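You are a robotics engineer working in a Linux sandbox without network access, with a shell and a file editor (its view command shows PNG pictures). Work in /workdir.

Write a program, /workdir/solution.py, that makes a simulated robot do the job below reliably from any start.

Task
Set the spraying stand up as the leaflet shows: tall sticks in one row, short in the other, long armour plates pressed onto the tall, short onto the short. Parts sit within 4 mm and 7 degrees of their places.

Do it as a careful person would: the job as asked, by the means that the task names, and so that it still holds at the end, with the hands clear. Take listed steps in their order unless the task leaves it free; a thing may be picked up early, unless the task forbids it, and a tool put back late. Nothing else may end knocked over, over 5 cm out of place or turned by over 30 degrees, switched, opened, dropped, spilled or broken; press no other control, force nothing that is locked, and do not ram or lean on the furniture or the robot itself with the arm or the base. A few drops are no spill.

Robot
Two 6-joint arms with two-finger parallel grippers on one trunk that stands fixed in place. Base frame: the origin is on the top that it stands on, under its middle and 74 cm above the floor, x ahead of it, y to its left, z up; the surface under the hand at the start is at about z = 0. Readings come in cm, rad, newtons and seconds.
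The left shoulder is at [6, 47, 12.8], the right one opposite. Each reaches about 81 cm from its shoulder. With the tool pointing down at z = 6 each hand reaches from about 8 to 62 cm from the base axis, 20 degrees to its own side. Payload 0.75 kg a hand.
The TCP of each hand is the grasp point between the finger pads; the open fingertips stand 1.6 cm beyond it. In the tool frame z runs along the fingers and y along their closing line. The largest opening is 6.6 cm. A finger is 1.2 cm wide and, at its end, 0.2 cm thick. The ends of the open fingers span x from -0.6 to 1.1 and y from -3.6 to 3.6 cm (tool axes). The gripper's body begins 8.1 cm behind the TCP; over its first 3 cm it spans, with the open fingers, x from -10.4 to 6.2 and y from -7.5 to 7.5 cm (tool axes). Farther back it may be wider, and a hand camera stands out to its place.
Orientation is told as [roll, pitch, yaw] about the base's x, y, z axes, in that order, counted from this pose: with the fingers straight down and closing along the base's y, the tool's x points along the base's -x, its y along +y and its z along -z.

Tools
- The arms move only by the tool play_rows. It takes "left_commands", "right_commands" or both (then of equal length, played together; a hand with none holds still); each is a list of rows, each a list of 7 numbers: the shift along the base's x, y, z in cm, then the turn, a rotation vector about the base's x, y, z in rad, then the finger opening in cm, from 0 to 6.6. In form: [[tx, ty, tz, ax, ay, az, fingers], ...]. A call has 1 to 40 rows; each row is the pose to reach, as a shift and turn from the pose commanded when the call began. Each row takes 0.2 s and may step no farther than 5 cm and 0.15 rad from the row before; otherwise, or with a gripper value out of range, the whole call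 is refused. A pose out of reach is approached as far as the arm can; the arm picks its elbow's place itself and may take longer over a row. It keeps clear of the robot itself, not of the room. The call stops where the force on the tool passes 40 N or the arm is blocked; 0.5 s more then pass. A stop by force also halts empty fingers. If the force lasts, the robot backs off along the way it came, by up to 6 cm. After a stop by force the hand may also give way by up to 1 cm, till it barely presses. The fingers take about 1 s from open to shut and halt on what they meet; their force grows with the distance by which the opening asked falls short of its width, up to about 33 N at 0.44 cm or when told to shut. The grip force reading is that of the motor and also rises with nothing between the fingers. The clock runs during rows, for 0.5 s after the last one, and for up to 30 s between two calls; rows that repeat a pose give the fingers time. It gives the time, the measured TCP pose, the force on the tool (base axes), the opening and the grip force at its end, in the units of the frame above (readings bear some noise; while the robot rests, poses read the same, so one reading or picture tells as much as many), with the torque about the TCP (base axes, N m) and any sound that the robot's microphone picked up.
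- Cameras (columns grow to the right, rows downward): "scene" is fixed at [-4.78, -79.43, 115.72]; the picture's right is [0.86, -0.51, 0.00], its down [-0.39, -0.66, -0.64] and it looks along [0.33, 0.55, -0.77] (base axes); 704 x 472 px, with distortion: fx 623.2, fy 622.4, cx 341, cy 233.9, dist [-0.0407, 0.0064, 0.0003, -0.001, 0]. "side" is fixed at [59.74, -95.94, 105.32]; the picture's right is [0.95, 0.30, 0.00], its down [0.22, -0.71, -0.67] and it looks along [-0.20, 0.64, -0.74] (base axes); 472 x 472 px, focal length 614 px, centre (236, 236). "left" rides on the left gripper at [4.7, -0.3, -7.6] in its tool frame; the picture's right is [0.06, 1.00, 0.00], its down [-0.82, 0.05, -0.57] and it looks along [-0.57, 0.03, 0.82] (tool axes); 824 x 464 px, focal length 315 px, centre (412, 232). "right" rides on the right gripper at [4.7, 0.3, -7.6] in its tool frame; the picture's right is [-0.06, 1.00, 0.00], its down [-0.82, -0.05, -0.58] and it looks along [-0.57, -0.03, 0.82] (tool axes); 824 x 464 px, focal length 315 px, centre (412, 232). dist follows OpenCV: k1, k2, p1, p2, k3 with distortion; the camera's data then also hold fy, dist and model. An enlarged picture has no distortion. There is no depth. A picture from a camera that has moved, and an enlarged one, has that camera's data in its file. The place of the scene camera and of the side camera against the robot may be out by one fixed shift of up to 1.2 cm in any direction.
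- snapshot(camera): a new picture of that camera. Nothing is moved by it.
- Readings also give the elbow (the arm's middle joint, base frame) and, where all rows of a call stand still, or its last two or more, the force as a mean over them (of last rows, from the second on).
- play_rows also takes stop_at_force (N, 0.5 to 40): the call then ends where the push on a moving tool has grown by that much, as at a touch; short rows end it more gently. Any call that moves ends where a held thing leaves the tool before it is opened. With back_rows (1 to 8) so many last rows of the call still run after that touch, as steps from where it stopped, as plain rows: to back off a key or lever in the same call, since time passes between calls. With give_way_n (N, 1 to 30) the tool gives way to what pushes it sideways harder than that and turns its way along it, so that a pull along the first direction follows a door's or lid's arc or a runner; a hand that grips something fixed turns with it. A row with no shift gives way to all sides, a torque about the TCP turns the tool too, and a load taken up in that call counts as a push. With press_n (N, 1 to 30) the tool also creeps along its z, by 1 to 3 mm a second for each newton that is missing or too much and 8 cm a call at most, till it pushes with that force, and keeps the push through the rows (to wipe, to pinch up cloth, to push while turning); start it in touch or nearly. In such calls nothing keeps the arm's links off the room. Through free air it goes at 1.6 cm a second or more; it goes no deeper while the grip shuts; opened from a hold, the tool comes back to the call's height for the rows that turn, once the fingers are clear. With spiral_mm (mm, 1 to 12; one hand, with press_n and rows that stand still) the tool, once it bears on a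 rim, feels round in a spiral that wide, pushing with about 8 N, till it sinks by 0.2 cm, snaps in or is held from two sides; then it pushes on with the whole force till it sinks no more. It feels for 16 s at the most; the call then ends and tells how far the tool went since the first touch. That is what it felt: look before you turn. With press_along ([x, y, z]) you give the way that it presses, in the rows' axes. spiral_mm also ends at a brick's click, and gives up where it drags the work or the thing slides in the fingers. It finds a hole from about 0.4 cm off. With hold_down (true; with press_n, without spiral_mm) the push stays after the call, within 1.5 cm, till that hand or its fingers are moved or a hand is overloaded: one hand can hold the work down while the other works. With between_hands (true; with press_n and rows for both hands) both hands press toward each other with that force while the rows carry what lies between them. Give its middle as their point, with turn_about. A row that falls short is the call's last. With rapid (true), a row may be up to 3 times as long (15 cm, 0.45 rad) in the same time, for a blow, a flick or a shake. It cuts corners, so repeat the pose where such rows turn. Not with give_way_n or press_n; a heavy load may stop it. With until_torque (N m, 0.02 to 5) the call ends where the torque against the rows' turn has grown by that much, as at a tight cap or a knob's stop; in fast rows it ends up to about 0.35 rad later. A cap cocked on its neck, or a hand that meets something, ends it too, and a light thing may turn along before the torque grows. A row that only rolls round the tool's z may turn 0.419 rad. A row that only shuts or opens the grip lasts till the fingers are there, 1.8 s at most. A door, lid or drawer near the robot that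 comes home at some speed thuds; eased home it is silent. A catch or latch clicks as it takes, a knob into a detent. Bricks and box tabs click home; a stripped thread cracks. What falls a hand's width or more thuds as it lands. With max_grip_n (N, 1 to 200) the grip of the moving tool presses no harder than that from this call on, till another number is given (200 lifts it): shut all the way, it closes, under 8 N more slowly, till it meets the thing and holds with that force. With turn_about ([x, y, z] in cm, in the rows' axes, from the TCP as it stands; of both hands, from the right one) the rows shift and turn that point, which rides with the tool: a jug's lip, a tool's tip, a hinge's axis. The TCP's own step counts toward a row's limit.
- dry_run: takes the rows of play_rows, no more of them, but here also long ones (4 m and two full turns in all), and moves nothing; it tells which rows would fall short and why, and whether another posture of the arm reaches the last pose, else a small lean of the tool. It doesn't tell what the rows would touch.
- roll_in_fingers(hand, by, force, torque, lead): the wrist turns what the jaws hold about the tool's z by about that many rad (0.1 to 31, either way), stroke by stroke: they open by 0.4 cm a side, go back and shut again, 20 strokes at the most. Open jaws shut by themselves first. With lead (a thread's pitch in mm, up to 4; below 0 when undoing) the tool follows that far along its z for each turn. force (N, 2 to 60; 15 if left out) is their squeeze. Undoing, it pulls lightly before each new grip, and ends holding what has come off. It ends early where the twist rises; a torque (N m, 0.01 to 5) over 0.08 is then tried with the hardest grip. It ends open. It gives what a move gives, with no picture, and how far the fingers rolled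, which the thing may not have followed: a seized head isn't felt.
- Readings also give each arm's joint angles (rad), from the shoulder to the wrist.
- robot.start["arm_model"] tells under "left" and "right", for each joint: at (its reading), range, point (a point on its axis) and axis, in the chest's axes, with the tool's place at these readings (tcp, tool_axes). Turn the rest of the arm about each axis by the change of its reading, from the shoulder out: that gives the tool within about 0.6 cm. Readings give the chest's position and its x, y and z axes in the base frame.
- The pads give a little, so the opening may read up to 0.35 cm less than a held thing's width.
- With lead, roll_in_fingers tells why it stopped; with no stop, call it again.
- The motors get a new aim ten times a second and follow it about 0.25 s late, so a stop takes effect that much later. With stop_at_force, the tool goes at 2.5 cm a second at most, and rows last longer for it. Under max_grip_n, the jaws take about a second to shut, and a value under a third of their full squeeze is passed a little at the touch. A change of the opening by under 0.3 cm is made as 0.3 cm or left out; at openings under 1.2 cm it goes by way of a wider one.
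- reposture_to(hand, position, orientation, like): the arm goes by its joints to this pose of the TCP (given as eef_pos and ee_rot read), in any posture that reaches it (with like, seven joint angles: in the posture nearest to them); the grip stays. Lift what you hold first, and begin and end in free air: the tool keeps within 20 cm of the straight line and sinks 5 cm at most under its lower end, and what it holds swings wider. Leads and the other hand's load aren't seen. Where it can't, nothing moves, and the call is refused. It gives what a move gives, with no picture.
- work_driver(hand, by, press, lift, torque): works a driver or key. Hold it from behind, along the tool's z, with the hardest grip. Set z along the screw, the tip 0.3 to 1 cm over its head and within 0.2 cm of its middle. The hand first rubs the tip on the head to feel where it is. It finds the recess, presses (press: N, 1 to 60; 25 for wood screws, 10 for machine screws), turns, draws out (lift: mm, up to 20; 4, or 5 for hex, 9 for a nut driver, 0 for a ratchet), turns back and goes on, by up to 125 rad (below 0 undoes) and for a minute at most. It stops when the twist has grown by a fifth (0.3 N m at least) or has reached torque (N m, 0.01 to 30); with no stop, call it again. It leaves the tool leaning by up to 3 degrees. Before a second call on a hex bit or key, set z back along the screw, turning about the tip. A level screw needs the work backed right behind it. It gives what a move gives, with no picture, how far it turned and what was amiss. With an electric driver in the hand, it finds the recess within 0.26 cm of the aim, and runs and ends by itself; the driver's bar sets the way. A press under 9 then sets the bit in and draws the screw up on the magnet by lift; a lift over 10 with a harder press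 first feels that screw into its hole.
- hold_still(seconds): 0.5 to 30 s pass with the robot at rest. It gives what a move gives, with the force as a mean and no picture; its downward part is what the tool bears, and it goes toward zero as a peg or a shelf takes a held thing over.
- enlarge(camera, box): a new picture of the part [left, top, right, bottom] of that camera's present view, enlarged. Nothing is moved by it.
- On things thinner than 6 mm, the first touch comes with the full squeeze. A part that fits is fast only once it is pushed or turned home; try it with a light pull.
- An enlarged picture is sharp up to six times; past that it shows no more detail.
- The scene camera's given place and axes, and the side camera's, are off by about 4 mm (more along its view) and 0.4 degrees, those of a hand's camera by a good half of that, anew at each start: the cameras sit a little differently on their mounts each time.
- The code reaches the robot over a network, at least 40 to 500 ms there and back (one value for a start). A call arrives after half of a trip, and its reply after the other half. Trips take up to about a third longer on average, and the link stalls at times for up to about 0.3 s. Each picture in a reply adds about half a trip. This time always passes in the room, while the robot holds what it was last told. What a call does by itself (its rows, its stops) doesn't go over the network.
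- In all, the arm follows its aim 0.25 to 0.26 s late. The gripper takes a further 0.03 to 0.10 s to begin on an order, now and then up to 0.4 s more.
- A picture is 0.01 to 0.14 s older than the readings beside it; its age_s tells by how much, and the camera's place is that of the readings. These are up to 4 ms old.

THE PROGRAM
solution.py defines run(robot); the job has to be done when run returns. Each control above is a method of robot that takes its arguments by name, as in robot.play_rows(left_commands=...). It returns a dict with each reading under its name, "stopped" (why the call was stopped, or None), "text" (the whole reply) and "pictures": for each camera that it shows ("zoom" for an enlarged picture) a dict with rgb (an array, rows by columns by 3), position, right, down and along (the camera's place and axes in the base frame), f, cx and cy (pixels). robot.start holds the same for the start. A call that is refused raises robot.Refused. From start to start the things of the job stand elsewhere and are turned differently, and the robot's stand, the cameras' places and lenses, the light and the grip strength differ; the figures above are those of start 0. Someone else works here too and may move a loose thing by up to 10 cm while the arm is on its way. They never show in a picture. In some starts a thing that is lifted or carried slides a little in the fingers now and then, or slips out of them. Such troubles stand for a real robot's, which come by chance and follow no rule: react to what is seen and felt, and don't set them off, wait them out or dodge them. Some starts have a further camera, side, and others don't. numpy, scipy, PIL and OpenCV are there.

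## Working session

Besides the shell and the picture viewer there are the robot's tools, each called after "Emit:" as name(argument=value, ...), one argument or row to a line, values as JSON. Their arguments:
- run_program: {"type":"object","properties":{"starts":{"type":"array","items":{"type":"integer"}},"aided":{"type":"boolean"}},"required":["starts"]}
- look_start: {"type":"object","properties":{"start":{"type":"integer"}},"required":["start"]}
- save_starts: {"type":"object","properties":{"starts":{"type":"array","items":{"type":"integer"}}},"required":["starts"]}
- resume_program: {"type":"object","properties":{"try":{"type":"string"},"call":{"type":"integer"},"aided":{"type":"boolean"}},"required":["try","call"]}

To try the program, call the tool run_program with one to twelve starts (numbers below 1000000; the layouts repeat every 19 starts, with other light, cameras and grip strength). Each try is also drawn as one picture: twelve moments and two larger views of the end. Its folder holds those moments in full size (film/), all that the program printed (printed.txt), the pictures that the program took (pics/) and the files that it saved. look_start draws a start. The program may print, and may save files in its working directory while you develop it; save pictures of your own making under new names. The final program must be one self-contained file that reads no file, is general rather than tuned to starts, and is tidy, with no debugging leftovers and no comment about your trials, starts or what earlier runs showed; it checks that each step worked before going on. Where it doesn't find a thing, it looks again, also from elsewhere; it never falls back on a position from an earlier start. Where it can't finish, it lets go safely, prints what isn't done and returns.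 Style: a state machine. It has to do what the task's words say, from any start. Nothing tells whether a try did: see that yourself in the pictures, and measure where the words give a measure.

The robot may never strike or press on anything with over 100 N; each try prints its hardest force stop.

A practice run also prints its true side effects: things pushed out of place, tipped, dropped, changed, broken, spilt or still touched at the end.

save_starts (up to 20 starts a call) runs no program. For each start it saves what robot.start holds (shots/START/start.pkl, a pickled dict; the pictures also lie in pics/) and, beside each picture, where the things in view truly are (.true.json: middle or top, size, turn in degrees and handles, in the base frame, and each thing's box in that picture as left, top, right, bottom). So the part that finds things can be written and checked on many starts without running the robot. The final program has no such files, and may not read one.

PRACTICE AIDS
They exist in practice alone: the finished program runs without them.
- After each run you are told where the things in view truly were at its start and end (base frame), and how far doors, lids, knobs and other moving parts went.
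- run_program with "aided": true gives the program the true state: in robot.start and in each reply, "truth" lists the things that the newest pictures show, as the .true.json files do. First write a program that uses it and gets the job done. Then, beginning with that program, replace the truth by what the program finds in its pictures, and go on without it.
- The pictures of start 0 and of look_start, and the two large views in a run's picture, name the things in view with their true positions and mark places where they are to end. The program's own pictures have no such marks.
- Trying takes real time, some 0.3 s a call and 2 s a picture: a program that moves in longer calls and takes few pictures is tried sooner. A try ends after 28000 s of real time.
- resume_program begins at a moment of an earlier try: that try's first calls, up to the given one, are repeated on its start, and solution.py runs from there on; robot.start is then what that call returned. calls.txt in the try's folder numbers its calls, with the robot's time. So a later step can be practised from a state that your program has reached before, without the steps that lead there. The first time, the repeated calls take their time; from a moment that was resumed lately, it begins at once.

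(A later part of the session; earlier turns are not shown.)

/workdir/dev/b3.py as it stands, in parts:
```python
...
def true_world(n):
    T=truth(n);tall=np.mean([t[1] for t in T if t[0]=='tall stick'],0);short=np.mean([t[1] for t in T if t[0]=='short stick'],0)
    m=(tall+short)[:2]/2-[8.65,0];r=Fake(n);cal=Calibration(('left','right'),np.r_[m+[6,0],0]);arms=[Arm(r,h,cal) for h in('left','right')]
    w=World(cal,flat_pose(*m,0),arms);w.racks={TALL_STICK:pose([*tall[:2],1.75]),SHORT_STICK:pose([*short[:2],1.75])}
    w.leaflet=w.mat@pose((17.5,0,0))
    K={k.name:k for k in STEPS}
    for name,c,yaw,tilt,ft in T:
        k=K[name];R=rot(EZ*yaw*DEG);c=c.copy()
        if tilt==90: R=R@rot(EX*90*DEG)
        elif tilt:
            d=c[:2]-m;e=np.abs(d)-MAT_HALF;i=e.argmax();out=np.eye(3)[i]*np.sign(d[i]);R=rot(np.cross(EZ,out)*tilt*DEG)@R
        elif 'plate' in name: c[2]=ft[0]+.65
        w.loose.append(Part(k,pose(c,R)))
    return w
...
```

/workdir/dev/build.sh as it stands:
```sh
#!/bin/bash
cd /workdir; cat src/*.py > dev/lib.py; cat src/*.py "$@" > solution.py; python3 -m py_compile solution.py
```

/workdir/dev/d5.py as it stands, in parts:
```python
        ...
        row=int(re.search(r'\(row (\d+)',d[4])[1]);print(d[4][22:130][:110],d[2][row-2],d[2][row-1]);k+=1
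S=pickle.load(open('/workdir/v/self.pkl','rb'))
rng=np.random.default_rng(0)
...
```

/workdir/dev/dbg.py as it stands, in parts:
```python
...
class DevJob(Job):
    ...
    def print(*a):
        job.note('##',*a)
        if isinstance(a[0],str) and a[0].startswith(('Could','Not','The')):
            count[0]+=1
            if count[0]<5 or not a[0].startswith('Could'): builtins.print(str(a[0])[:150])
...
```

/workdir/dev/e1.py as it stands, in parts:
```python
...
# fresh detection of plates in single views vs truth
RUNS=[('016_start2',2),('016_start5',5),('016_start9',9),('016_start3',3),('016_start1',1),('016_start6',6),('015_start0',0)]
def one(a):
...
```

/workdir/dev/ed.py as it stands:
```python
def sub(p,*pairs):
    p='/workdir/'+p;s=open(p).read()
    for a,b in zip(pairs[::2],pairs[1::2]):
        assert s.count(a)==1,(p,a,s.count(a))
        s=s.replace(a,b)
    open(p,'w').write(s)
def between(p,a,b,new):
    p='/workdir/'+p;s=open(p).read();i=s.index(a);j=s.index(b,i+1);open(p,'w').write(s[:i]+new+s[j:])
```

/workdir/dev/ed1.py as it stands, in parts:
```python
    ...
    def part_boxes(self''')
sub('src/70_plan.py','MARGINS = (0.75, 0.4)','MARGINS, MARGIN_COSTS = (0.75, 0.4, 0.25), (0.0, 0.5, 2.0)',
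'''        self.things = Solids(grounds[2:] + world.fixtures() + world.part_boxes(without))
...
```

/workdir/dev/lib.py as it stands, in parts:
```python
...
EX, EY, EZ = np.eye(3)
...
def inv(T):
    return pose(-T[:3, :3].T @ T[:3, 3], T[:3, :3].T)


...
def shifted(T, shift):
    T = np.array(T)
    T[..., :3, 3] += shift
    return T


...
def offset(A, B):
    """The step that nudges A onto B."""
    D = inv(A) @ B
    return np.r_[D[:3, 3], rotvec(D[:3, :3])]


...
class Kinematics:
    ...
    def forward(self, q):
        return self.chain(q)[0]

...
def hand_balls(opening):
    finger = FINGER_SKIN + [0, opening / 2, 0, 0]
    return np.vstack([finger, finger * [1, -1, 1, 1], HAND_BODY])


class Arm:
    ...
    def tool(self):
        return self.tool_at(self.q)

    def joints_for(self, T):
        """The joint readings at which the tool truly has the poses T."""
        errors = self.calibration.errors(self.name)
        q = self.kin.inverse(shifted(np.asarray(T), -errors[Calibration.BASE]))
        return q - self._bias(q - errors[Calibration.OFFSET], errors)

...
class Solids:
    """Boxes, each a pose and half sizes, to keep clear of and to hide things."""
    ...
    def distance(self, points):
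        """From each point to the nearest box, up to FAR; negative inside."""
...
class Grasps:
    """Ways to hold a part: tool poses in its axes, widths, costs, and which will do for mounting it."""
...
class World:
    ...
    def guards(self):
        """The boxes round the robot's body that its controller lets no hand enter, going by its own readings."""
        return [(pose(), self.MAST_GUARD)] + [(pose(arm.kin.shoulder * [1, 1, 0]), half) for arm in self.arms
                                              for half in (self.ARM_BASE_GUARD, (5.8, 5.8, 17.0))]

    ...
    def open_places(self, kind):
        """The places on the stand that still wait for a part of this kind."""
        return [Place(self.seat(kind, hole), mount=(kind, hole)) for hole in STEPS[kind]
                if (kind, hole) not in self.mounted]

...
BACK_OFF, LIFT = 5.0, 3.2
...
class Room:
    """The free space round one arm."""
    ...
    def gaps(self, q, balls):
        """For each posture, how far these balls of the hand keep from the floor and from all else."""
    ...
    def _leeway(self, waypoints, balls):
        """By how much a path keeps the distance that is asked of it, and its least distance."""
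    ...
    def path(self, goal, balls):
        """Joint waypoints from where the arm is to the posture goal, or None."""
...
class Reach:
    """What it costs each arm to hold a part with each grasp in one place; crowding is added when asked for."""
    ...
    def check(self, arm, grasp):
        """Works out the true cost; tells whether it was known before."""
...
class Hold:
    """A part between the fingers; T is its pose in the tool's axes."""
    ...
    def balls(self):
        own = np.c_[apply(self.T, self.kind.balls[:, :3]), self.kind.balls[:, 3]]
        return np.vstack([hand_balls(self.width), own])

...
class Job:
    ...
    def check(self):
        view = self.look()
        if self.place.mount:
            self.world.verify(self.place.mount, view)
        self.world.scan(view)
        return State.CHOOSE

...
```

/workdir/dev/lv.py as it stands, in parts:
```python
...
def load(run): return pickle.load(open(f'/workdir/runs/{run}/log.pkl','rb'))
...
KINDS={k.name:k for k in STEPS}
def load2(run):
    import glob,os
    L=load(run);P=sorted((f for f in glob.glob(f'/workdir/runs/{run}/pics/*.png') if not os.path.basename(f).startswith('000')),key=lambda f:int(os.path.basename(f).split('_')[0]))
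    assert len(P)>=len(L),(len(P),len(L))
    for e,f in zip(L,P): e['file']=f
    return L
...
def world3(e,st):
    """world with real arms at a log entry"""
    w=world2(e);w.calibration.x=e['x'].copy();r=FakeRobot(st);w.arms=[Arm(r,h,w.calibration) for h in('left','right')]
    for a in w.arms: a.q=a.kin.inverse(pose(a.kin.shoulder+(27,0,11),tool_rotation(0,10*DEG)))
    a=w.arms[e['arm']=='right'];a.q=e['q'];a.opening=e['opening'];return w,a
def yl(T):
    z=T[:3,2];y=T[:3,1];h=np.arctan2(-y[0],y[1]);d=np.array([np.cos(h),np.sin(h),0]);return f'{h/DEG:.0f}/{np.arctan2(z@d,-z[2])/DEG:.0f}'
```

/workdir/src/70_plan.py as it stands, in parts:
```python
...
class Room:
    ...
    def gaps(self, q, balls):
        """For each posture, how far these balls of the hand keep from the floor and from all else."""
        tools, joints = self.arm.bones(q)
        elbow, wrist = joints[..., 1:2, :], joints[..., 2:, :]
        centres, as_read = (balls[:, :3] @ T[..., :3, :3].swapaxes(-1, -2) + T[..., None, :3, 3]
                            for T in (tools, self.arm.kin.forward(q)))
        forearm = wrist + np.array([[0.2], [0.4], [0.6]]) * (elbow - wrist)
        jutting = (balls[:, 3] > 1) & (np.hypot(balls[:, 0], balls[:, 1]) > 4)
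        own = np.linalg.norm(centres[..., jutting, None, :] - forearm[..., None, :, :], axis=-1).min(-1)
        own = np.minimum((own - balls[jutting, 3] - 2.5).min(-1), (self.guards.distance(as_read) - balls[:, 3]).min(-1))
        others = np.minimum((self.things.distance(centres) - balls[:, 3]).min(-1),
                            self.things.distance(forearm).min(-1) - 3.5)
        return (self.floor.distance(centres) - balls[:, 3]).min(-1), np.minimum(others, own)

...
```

```bash
cd /workdir/dev; cat > f6.py <<'E'
from lv import *
from b3 import true_world
X=pickle.load(open('/workdir/v/self.pkl','rb'));import collections
print(collections.Counter(x[4] for x in X))
for st in(6,9):
    w=true_world(st);G=Solids(w.guards())
    for a in w.arms:
        S=[x for x in X if x[0].endswith(str(st)) and x[1]==a.name];g=np.zeros(len(S));lab=np.array([x[4] for x in S])
        for op in(3.3,6.6):
            m=np.array([x[3]==op for x in S]);T=a.kin.forward(np.array([x[2] for x in S])[m]);b=hand_balls(op)
            g[m]=(G.distance(b[:,:3]@T[:,:3,:3].swapaxes(1,2)+T[:,None,:3,3])-b[:,3]).min(1)
        print(st,a.name,[(lo,int(((g>lo)&(g<=hi)).sum()),round(float((lab[(g>lo)&(g<=hi)]>0).mean()),2)) for lo,hi in zip((-2,-1,-.5,0,.5,1,2,4),(-1,-.5,0,.5,1,2,4,9))])
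# path failure of start 6
e=load2('016_start6')[126];w,a=world3(e,6);kind=KINDS[e['hold'][0]];h=Hold.__new__(Hold);h.T=e['hold'][1];h.kind=kind;h.width=e['hold'][2]
room=Room(w,a);print(a.tool[:3,3],yl(a.tool),a.q,room.gaps(a.q,h.balls()))
for place in w.open_places(kind):
    r=Reach([room],kind,place,Grasps([(inv(h.T),h.width,0.,True)]));r.check(0,0);print(r.best)
    if np.isfinite(r.best[0,0]):
        t=time.time();goal=a.joints_for(shifted(r.choices[0,0][0]@inv(h.T),LIFT*EZ));p=room.path(goal,h.balls());print(goal,p and room._leeway([a.q]+p,h.balls()),time.time()-t)
E
python3 f6.py; cat ../v/e1.txt
```

```text
Counter({0: 47776, 1: 975})
6 left [(-2, 223, 0.37), (-1, 162, 0.15), (-0.5, 236, 0.07), (0, 243, 0.02), (0.5, 224, 0.0), (1, 505, 0.01), (2, 7373, 0.0), (4, 0, nan)]
6 right [(-2, 205, 0.4), (-1, 157, 0.18), (-0.5, 208, 0.11), (0, 223, 0.04), (0.5, 251, 0.01), (1, 488, 0.01), (2, 7861, 0.0), (4, 0, nan)]
9 left [(-2, 306, 0.37), (-1, 251, 0.2), (-0.5, 294, 0.07), (0, 330, 0.02), (0.5, 363, 0.01), (1, 798, 0.01), (2, 13351, 0.0), (4, 0, nan)]
9 right [(-2, 299, 0.43), (-1, 219, 0.16), (-0.5, 295, 0.07), (0, 290, 0.02), (0.5, 332, 0.01), (1, 700, 0.01), (2, 12119, 0.0), (4, 0, nan)]
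[ 13.14 -23.82   5.57] 164/-23 [ 1.59 -0.1   2.37 -0.49  1.03 -0.98] (np.float64(2.3967685778387824), np.float64(3.0))
[[0.33]]
[ 1.16  0.47  1.26 -0.38  1.26 -1.88] (np.float64(0.24999999999999956), np.float64(1.401806477130734)) 0.03871321678161621/workdir/dev/f6.py:12: RuntimeWarning: Mean of empty slice.
  print(st,a.name,[(lo,int(((g>lo)&(g<=hi)).sum()),round(float((lab[(g>lo)&(g<=hi)]>0).mean()),2)) for lo,hi in zip((-2,-1,-.5,0,.5,1,2,4),(-1,-.5,0,.5,1,2,4,9))])
numpy/_core/_methods.py:144: RuntimeWarning: invalid value encountered in scalar divide
  ret = ret.dtype.type(ret / rcount)
```

```bash
cd /workdir/dev; python3 - <<'E'
from ed import *
sub('src/70_plan.py','(self.guards.distance(as_read) - balls[:, 3]).min(-1))','(self.guards.distance(as_read) - balls[:, 3]).min(-1) + 0.7)')
E
./build.sh; sleep 100; cat ../v/e1.txt; (timeout 450 python3 b4.py 9 3 11 14 5 7 0 1 2 > ../v/b4a.txt 2>&1 &); timeout 450 python3 b4.py 4 6 8 10 12 13 15 16 17 18 ; cat ../v/b4a.txt
```

```text
6 9 flat {'miss': 5, 'ok': 10}
6 9 tilt {}
6 9 side {'kind': 1}
6 9 ph {'phantom': 2}
9 14 flat {'ok': 56, 'miss': 4, 'pose': 2, 'kind': 1}
9 14 tilt {}
9 14 side {'ok': 5}
9 14 ph {'phantom': 2}
14 99 flat {'ok': 197, 'miss': 2, 'kind': 1, 'pose': 1}
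14 99 tilt {'ok': 4, 'miss': 1}
14 99 side {'ok': 55, 'miss': 7}
14 99 ph {}
{('t2', (27.7, -5.2, 1.7)): (1, 4), ('t2', (24.5, 0.0, 1.7)): (0, 3), ('t2', (24.4, 4.9, 1.7)): (0, 7), ('t5', (47.1, 38.3, 0.9)): (1, 12), ('t5', (47.0, 17.8, 0.9)): (0, 1), ('t5', (50.1, 25.5, 0.9)): (0, 1), ('t5', (50.3, 25.9, 0.9)): (0, 1), ('t5', (22.6, 0.1, 1.7)): (0, 5), ('t9', (47.0, -1.7, 0.9)): (4, 1), ('t9', (13.7, -30.7, 0.9)): (15, 1)}
4 legs 16 
6 legs 16 
8 legs 18 l:l(48,16)10/0>m c5.1 | l:l(40,35)57/0>m c4.8
10 legs 18 l:l(39,18)8/0>m c5.0 | s:r(34,-35)25/0>m c4.7
12 legs 16 
13 legs 16 
15 legs 16 l:l(49,23)70/-45>1 c5.1
16 legs 17 s:r(20,-34)33/-2L>m c6.0
17 legs 17 l:l(40,21)-12/0>m c4.7
18 legs 16 
9 legs 19 s:l(47,-2)-51/38>m c23.2 | s:r(19,-5)-150/-37L>m c7.5 | s:r(14,-31)178/45L>m c8.5
3 legs 18 l:l(23,22)-42/0>m c5.0 | s:r(52,-30)1/-14L>m c5.8 | s:r(44,-15)37/22>6 c5.2
11 legs 20 s:r(24,-31)3/0>m c4.7 | s:r(44,-14)81/8L>m c6.4 | s:l(19,-7)-16/23L>m c11.1 | s:r(24,0)-60/-37L>m c7.7
14 legs 18 l:l(37,39)-25/0>m c4.9 | s:r(39,-39)74/0>m c4.8 | s:r(44,-15)-161/-22>4 c5.1
5 legs 19 l:l(47,38)20/-37L>m c7.9 | l:l(47,18)-17/45L>m c17.5 | l:r(22,0)30/37L>m c7.7
```

```bash
cd /workdir/dev; cat > f7.py <<'E'
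from lv import *
for r in('015_start0','016_start1','016_start2','016_start3','016_start5','016_start6','016_start9'):
    e=load2(r)[30];print(r,offset(e['mat'],e['leaflet'])*[1,1,1,57,57,57],e['mat'][:2,3])
E
python3 f7.py; sleep 120; cat ../v/b4a.txt; ls ../shots/9/pics
```

```text
015_start0 [18.    2.    0.    0.    0.   -0.99] [36. -9.]
016_start1 [19.33  4.33  0.    0.    0.   -1.49] [35.5 -4. ]
016_start2 [18.59 -8.83  0.    0.    0.   -1.99] [34.5 -4.5]
016_start3 [17.38  5.52  0.    0.    0.    0.99] [35.5  0.5]
016_start5 [19.67 -0.5   0.    0.    0.    0.5 ] [31.  0.]
016_start6 [19.7  -3.16  0.    0.    0.    0.5 ] [30.5 -0.5]
016_start9 [19.67 -3.    0.    0.    0.    0.  ] [31.   0.5]
9 legs 19 s:l(47,-2)-51/38>m c23.2 | s:r(19,-5)-150/-37L>m c7.5 | s:r(14,-31)178/45L>m c8.5
3 legs 18 l:l(23,22)-42/0>m c5.0 | s:r(52,-30)1/-14L>m c5.8 | s:r(44,-15)37/22>6 c5.2
11 legs 20 s:r(24,-31)3/0>m c4.7 | s:r(44,-14)81/8L>m c6.4 | s:l(19,-7)-16/23L>m c11.1 | s:r(24,0)-60/-37L>m c7.7
14 legs 18 l:l(37,39)-25/0>m c4.9 | s:r(39,-39)74/0>m c4.8 | s:r(44,-15)-161/-22>4 c5.1
5 legs 19 l:l(47,38)20/-37L>m c7.9 | l:l(47,18)-17/45L>m c17.5 | l:r(22,0)30/37L>m c7.7
7 legs 18 l:l(53,28)-26/30L>m c9.0 | s:r(30,-23)-44/0>m c4.8
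0 legs 18 l:l(26,23)-61/0>m c4.7 | l:l(48,32)-22/-5>m c6.0
1 legs 17 l:l(39,11)-24/0>m c4.7
2 legs 18 l:l(25,27)-85/0>m c5.0 | l:l(42,37)14/-7>m c6.0
000_left.json
000_left.png
000_left.true.json
000_right.json
000_right.png
000_right.true.json
000_scene.json
000_scene.png
000_scene.true.json
000_side.json
000_side.png
000_side.true.json
```

View /workdir/shots/9/pics/000_scene.png

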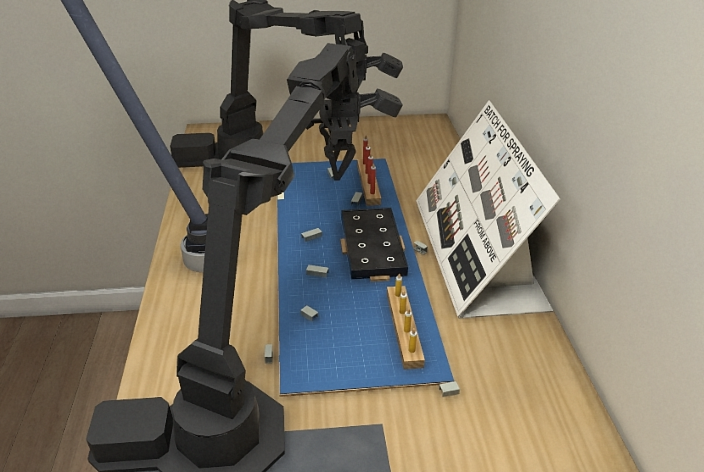

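```bash
cd /workdir/dev; sed -i 's/w.leaflet=w.mat@pose((17.5,0,0))/w.leaflet=w.mat@pose((19.5 if m[0]<33 else 18,0,0))/' b3.py; (python3 b4.py 9 5 11 7 > ../v/b4a.txt 2>&1 &) ; python3 - <<'E'
import pickle,numpy as np
np.set_printoptions(precision=2,suppress=True,linewidth=200)
C=pickle.load(open('/workdir/runs/016_start9/calls.pkl','rb'));n=0
import collections
print(collections.Counter(k for c in C for k in c[2] if not k.startswith(('left_','right_'))))
for i,(f,k,r) in enumerate(C):
    ks=[a for a in r if 'reach' in a]
    if ks and n<4:
        n+=1;h=ks[0].split()[0];print(i,ks[0],str(r[ks[0]])[:300],r['stopped'])
        for j in range(i-1,i+4):
            if C[j][0]=='play_rows' and h+'_commands' in C[j][1]: print('   ',j,np.array(C[j][1][h+'_commands'][-1]),C[j][2][h+'_eef_pos'])
E
```

```text
Counter({'stopped': 517, 'truth': 517, 't': 372, 'chest position': 372, 'chest axes': 372, "right joints allow a turn about the tool's z of": 209, "left joints allow a turn about the tool's z of": 163, 'taken': 145, 'right hand out of reach, approached as far as the arm can': 11, 'heard': 6})
470 right hand out of reach, approached as far as the arm can row 2 (row 2: the arm would meet the robot's body; short by 0.3 cm and 0.0 rad) None
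    470 [ 1.68  0.19 -3.05  0.   -0.01 -0.01  4.5 ] [9.66, -30.68, 4.41]
    472 [0.  0.  0.  0.  0.  0.  5.5] [9.75, -30.69, 4.31]
481 right hand out of reach, approached as far as the arm can row 2 (row 2: the arm would meet the robot's body; short by 0.8 cm and 0.0 rad) None
    481 [ 1.09  0.08 -1.92  0.    0.    0.    4.5 ] [11.01, -30.68, 3.55]
    482 [ 1.06  0.09 -1.89  0.    0.    0.    4.5 ] [11.01, -30.68, 3.54]
    483 [ 1.05  0.14  0.43 -0.   -0.04  0.01  4.5 ] [12.08, -30.63, 3.93]
    484 [ 0.01  0.1   0.    0.   -0.    0.01  4.5 ] [12.11, -30.52, 3.91]
482 right hand out of reach, approached as far as the arm can row 1 (row 1: the arm would meet the robot's body; short by 0.3 cm and 0.0 rad) None
    481 [ 1.09  0.08 -1.92  0.    0.    0.    4.5 ] [11.01, -30.68, 3.55]
    482 [ 1.06  0.09 -1.89  0.    0.    0.    4.5 ] [11.01, -30.68, 3.54]
    483 [ 1.05  0.14  0.43 -0.   -0.04  0.01  4.5 ] [12.08, -30.63, 3.93]
    484 [ 0.01  0.1   0.    0.   -0.    0.01  4.5 ] [12.11, -30.52, 3.91]
    485 [0.  0.  0.  0.  0.  0.  5.5] [12.11, -30.52, 3.91]
490 right hand out of reach, approached as far as the arm can row 2 (row 2: the arm would meet the robot's body; short by 1.3 cm and 0.0 rad) None
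    490 [ 1.6  -0.09 -2.22  0.   -0.   -0.01  4.5 ] [9.89, -30.6, 4.33]
    492 [ 2.05 -0.16 -2.83  0.    0.01 -0.01  4.5 ] [9.94, -30.61, 4.3]
    493 [ 2.01 -0.16 -2.82  0.01  0.01 -0.01  4.5 ] [9.94, -30.62, 4.29]
```

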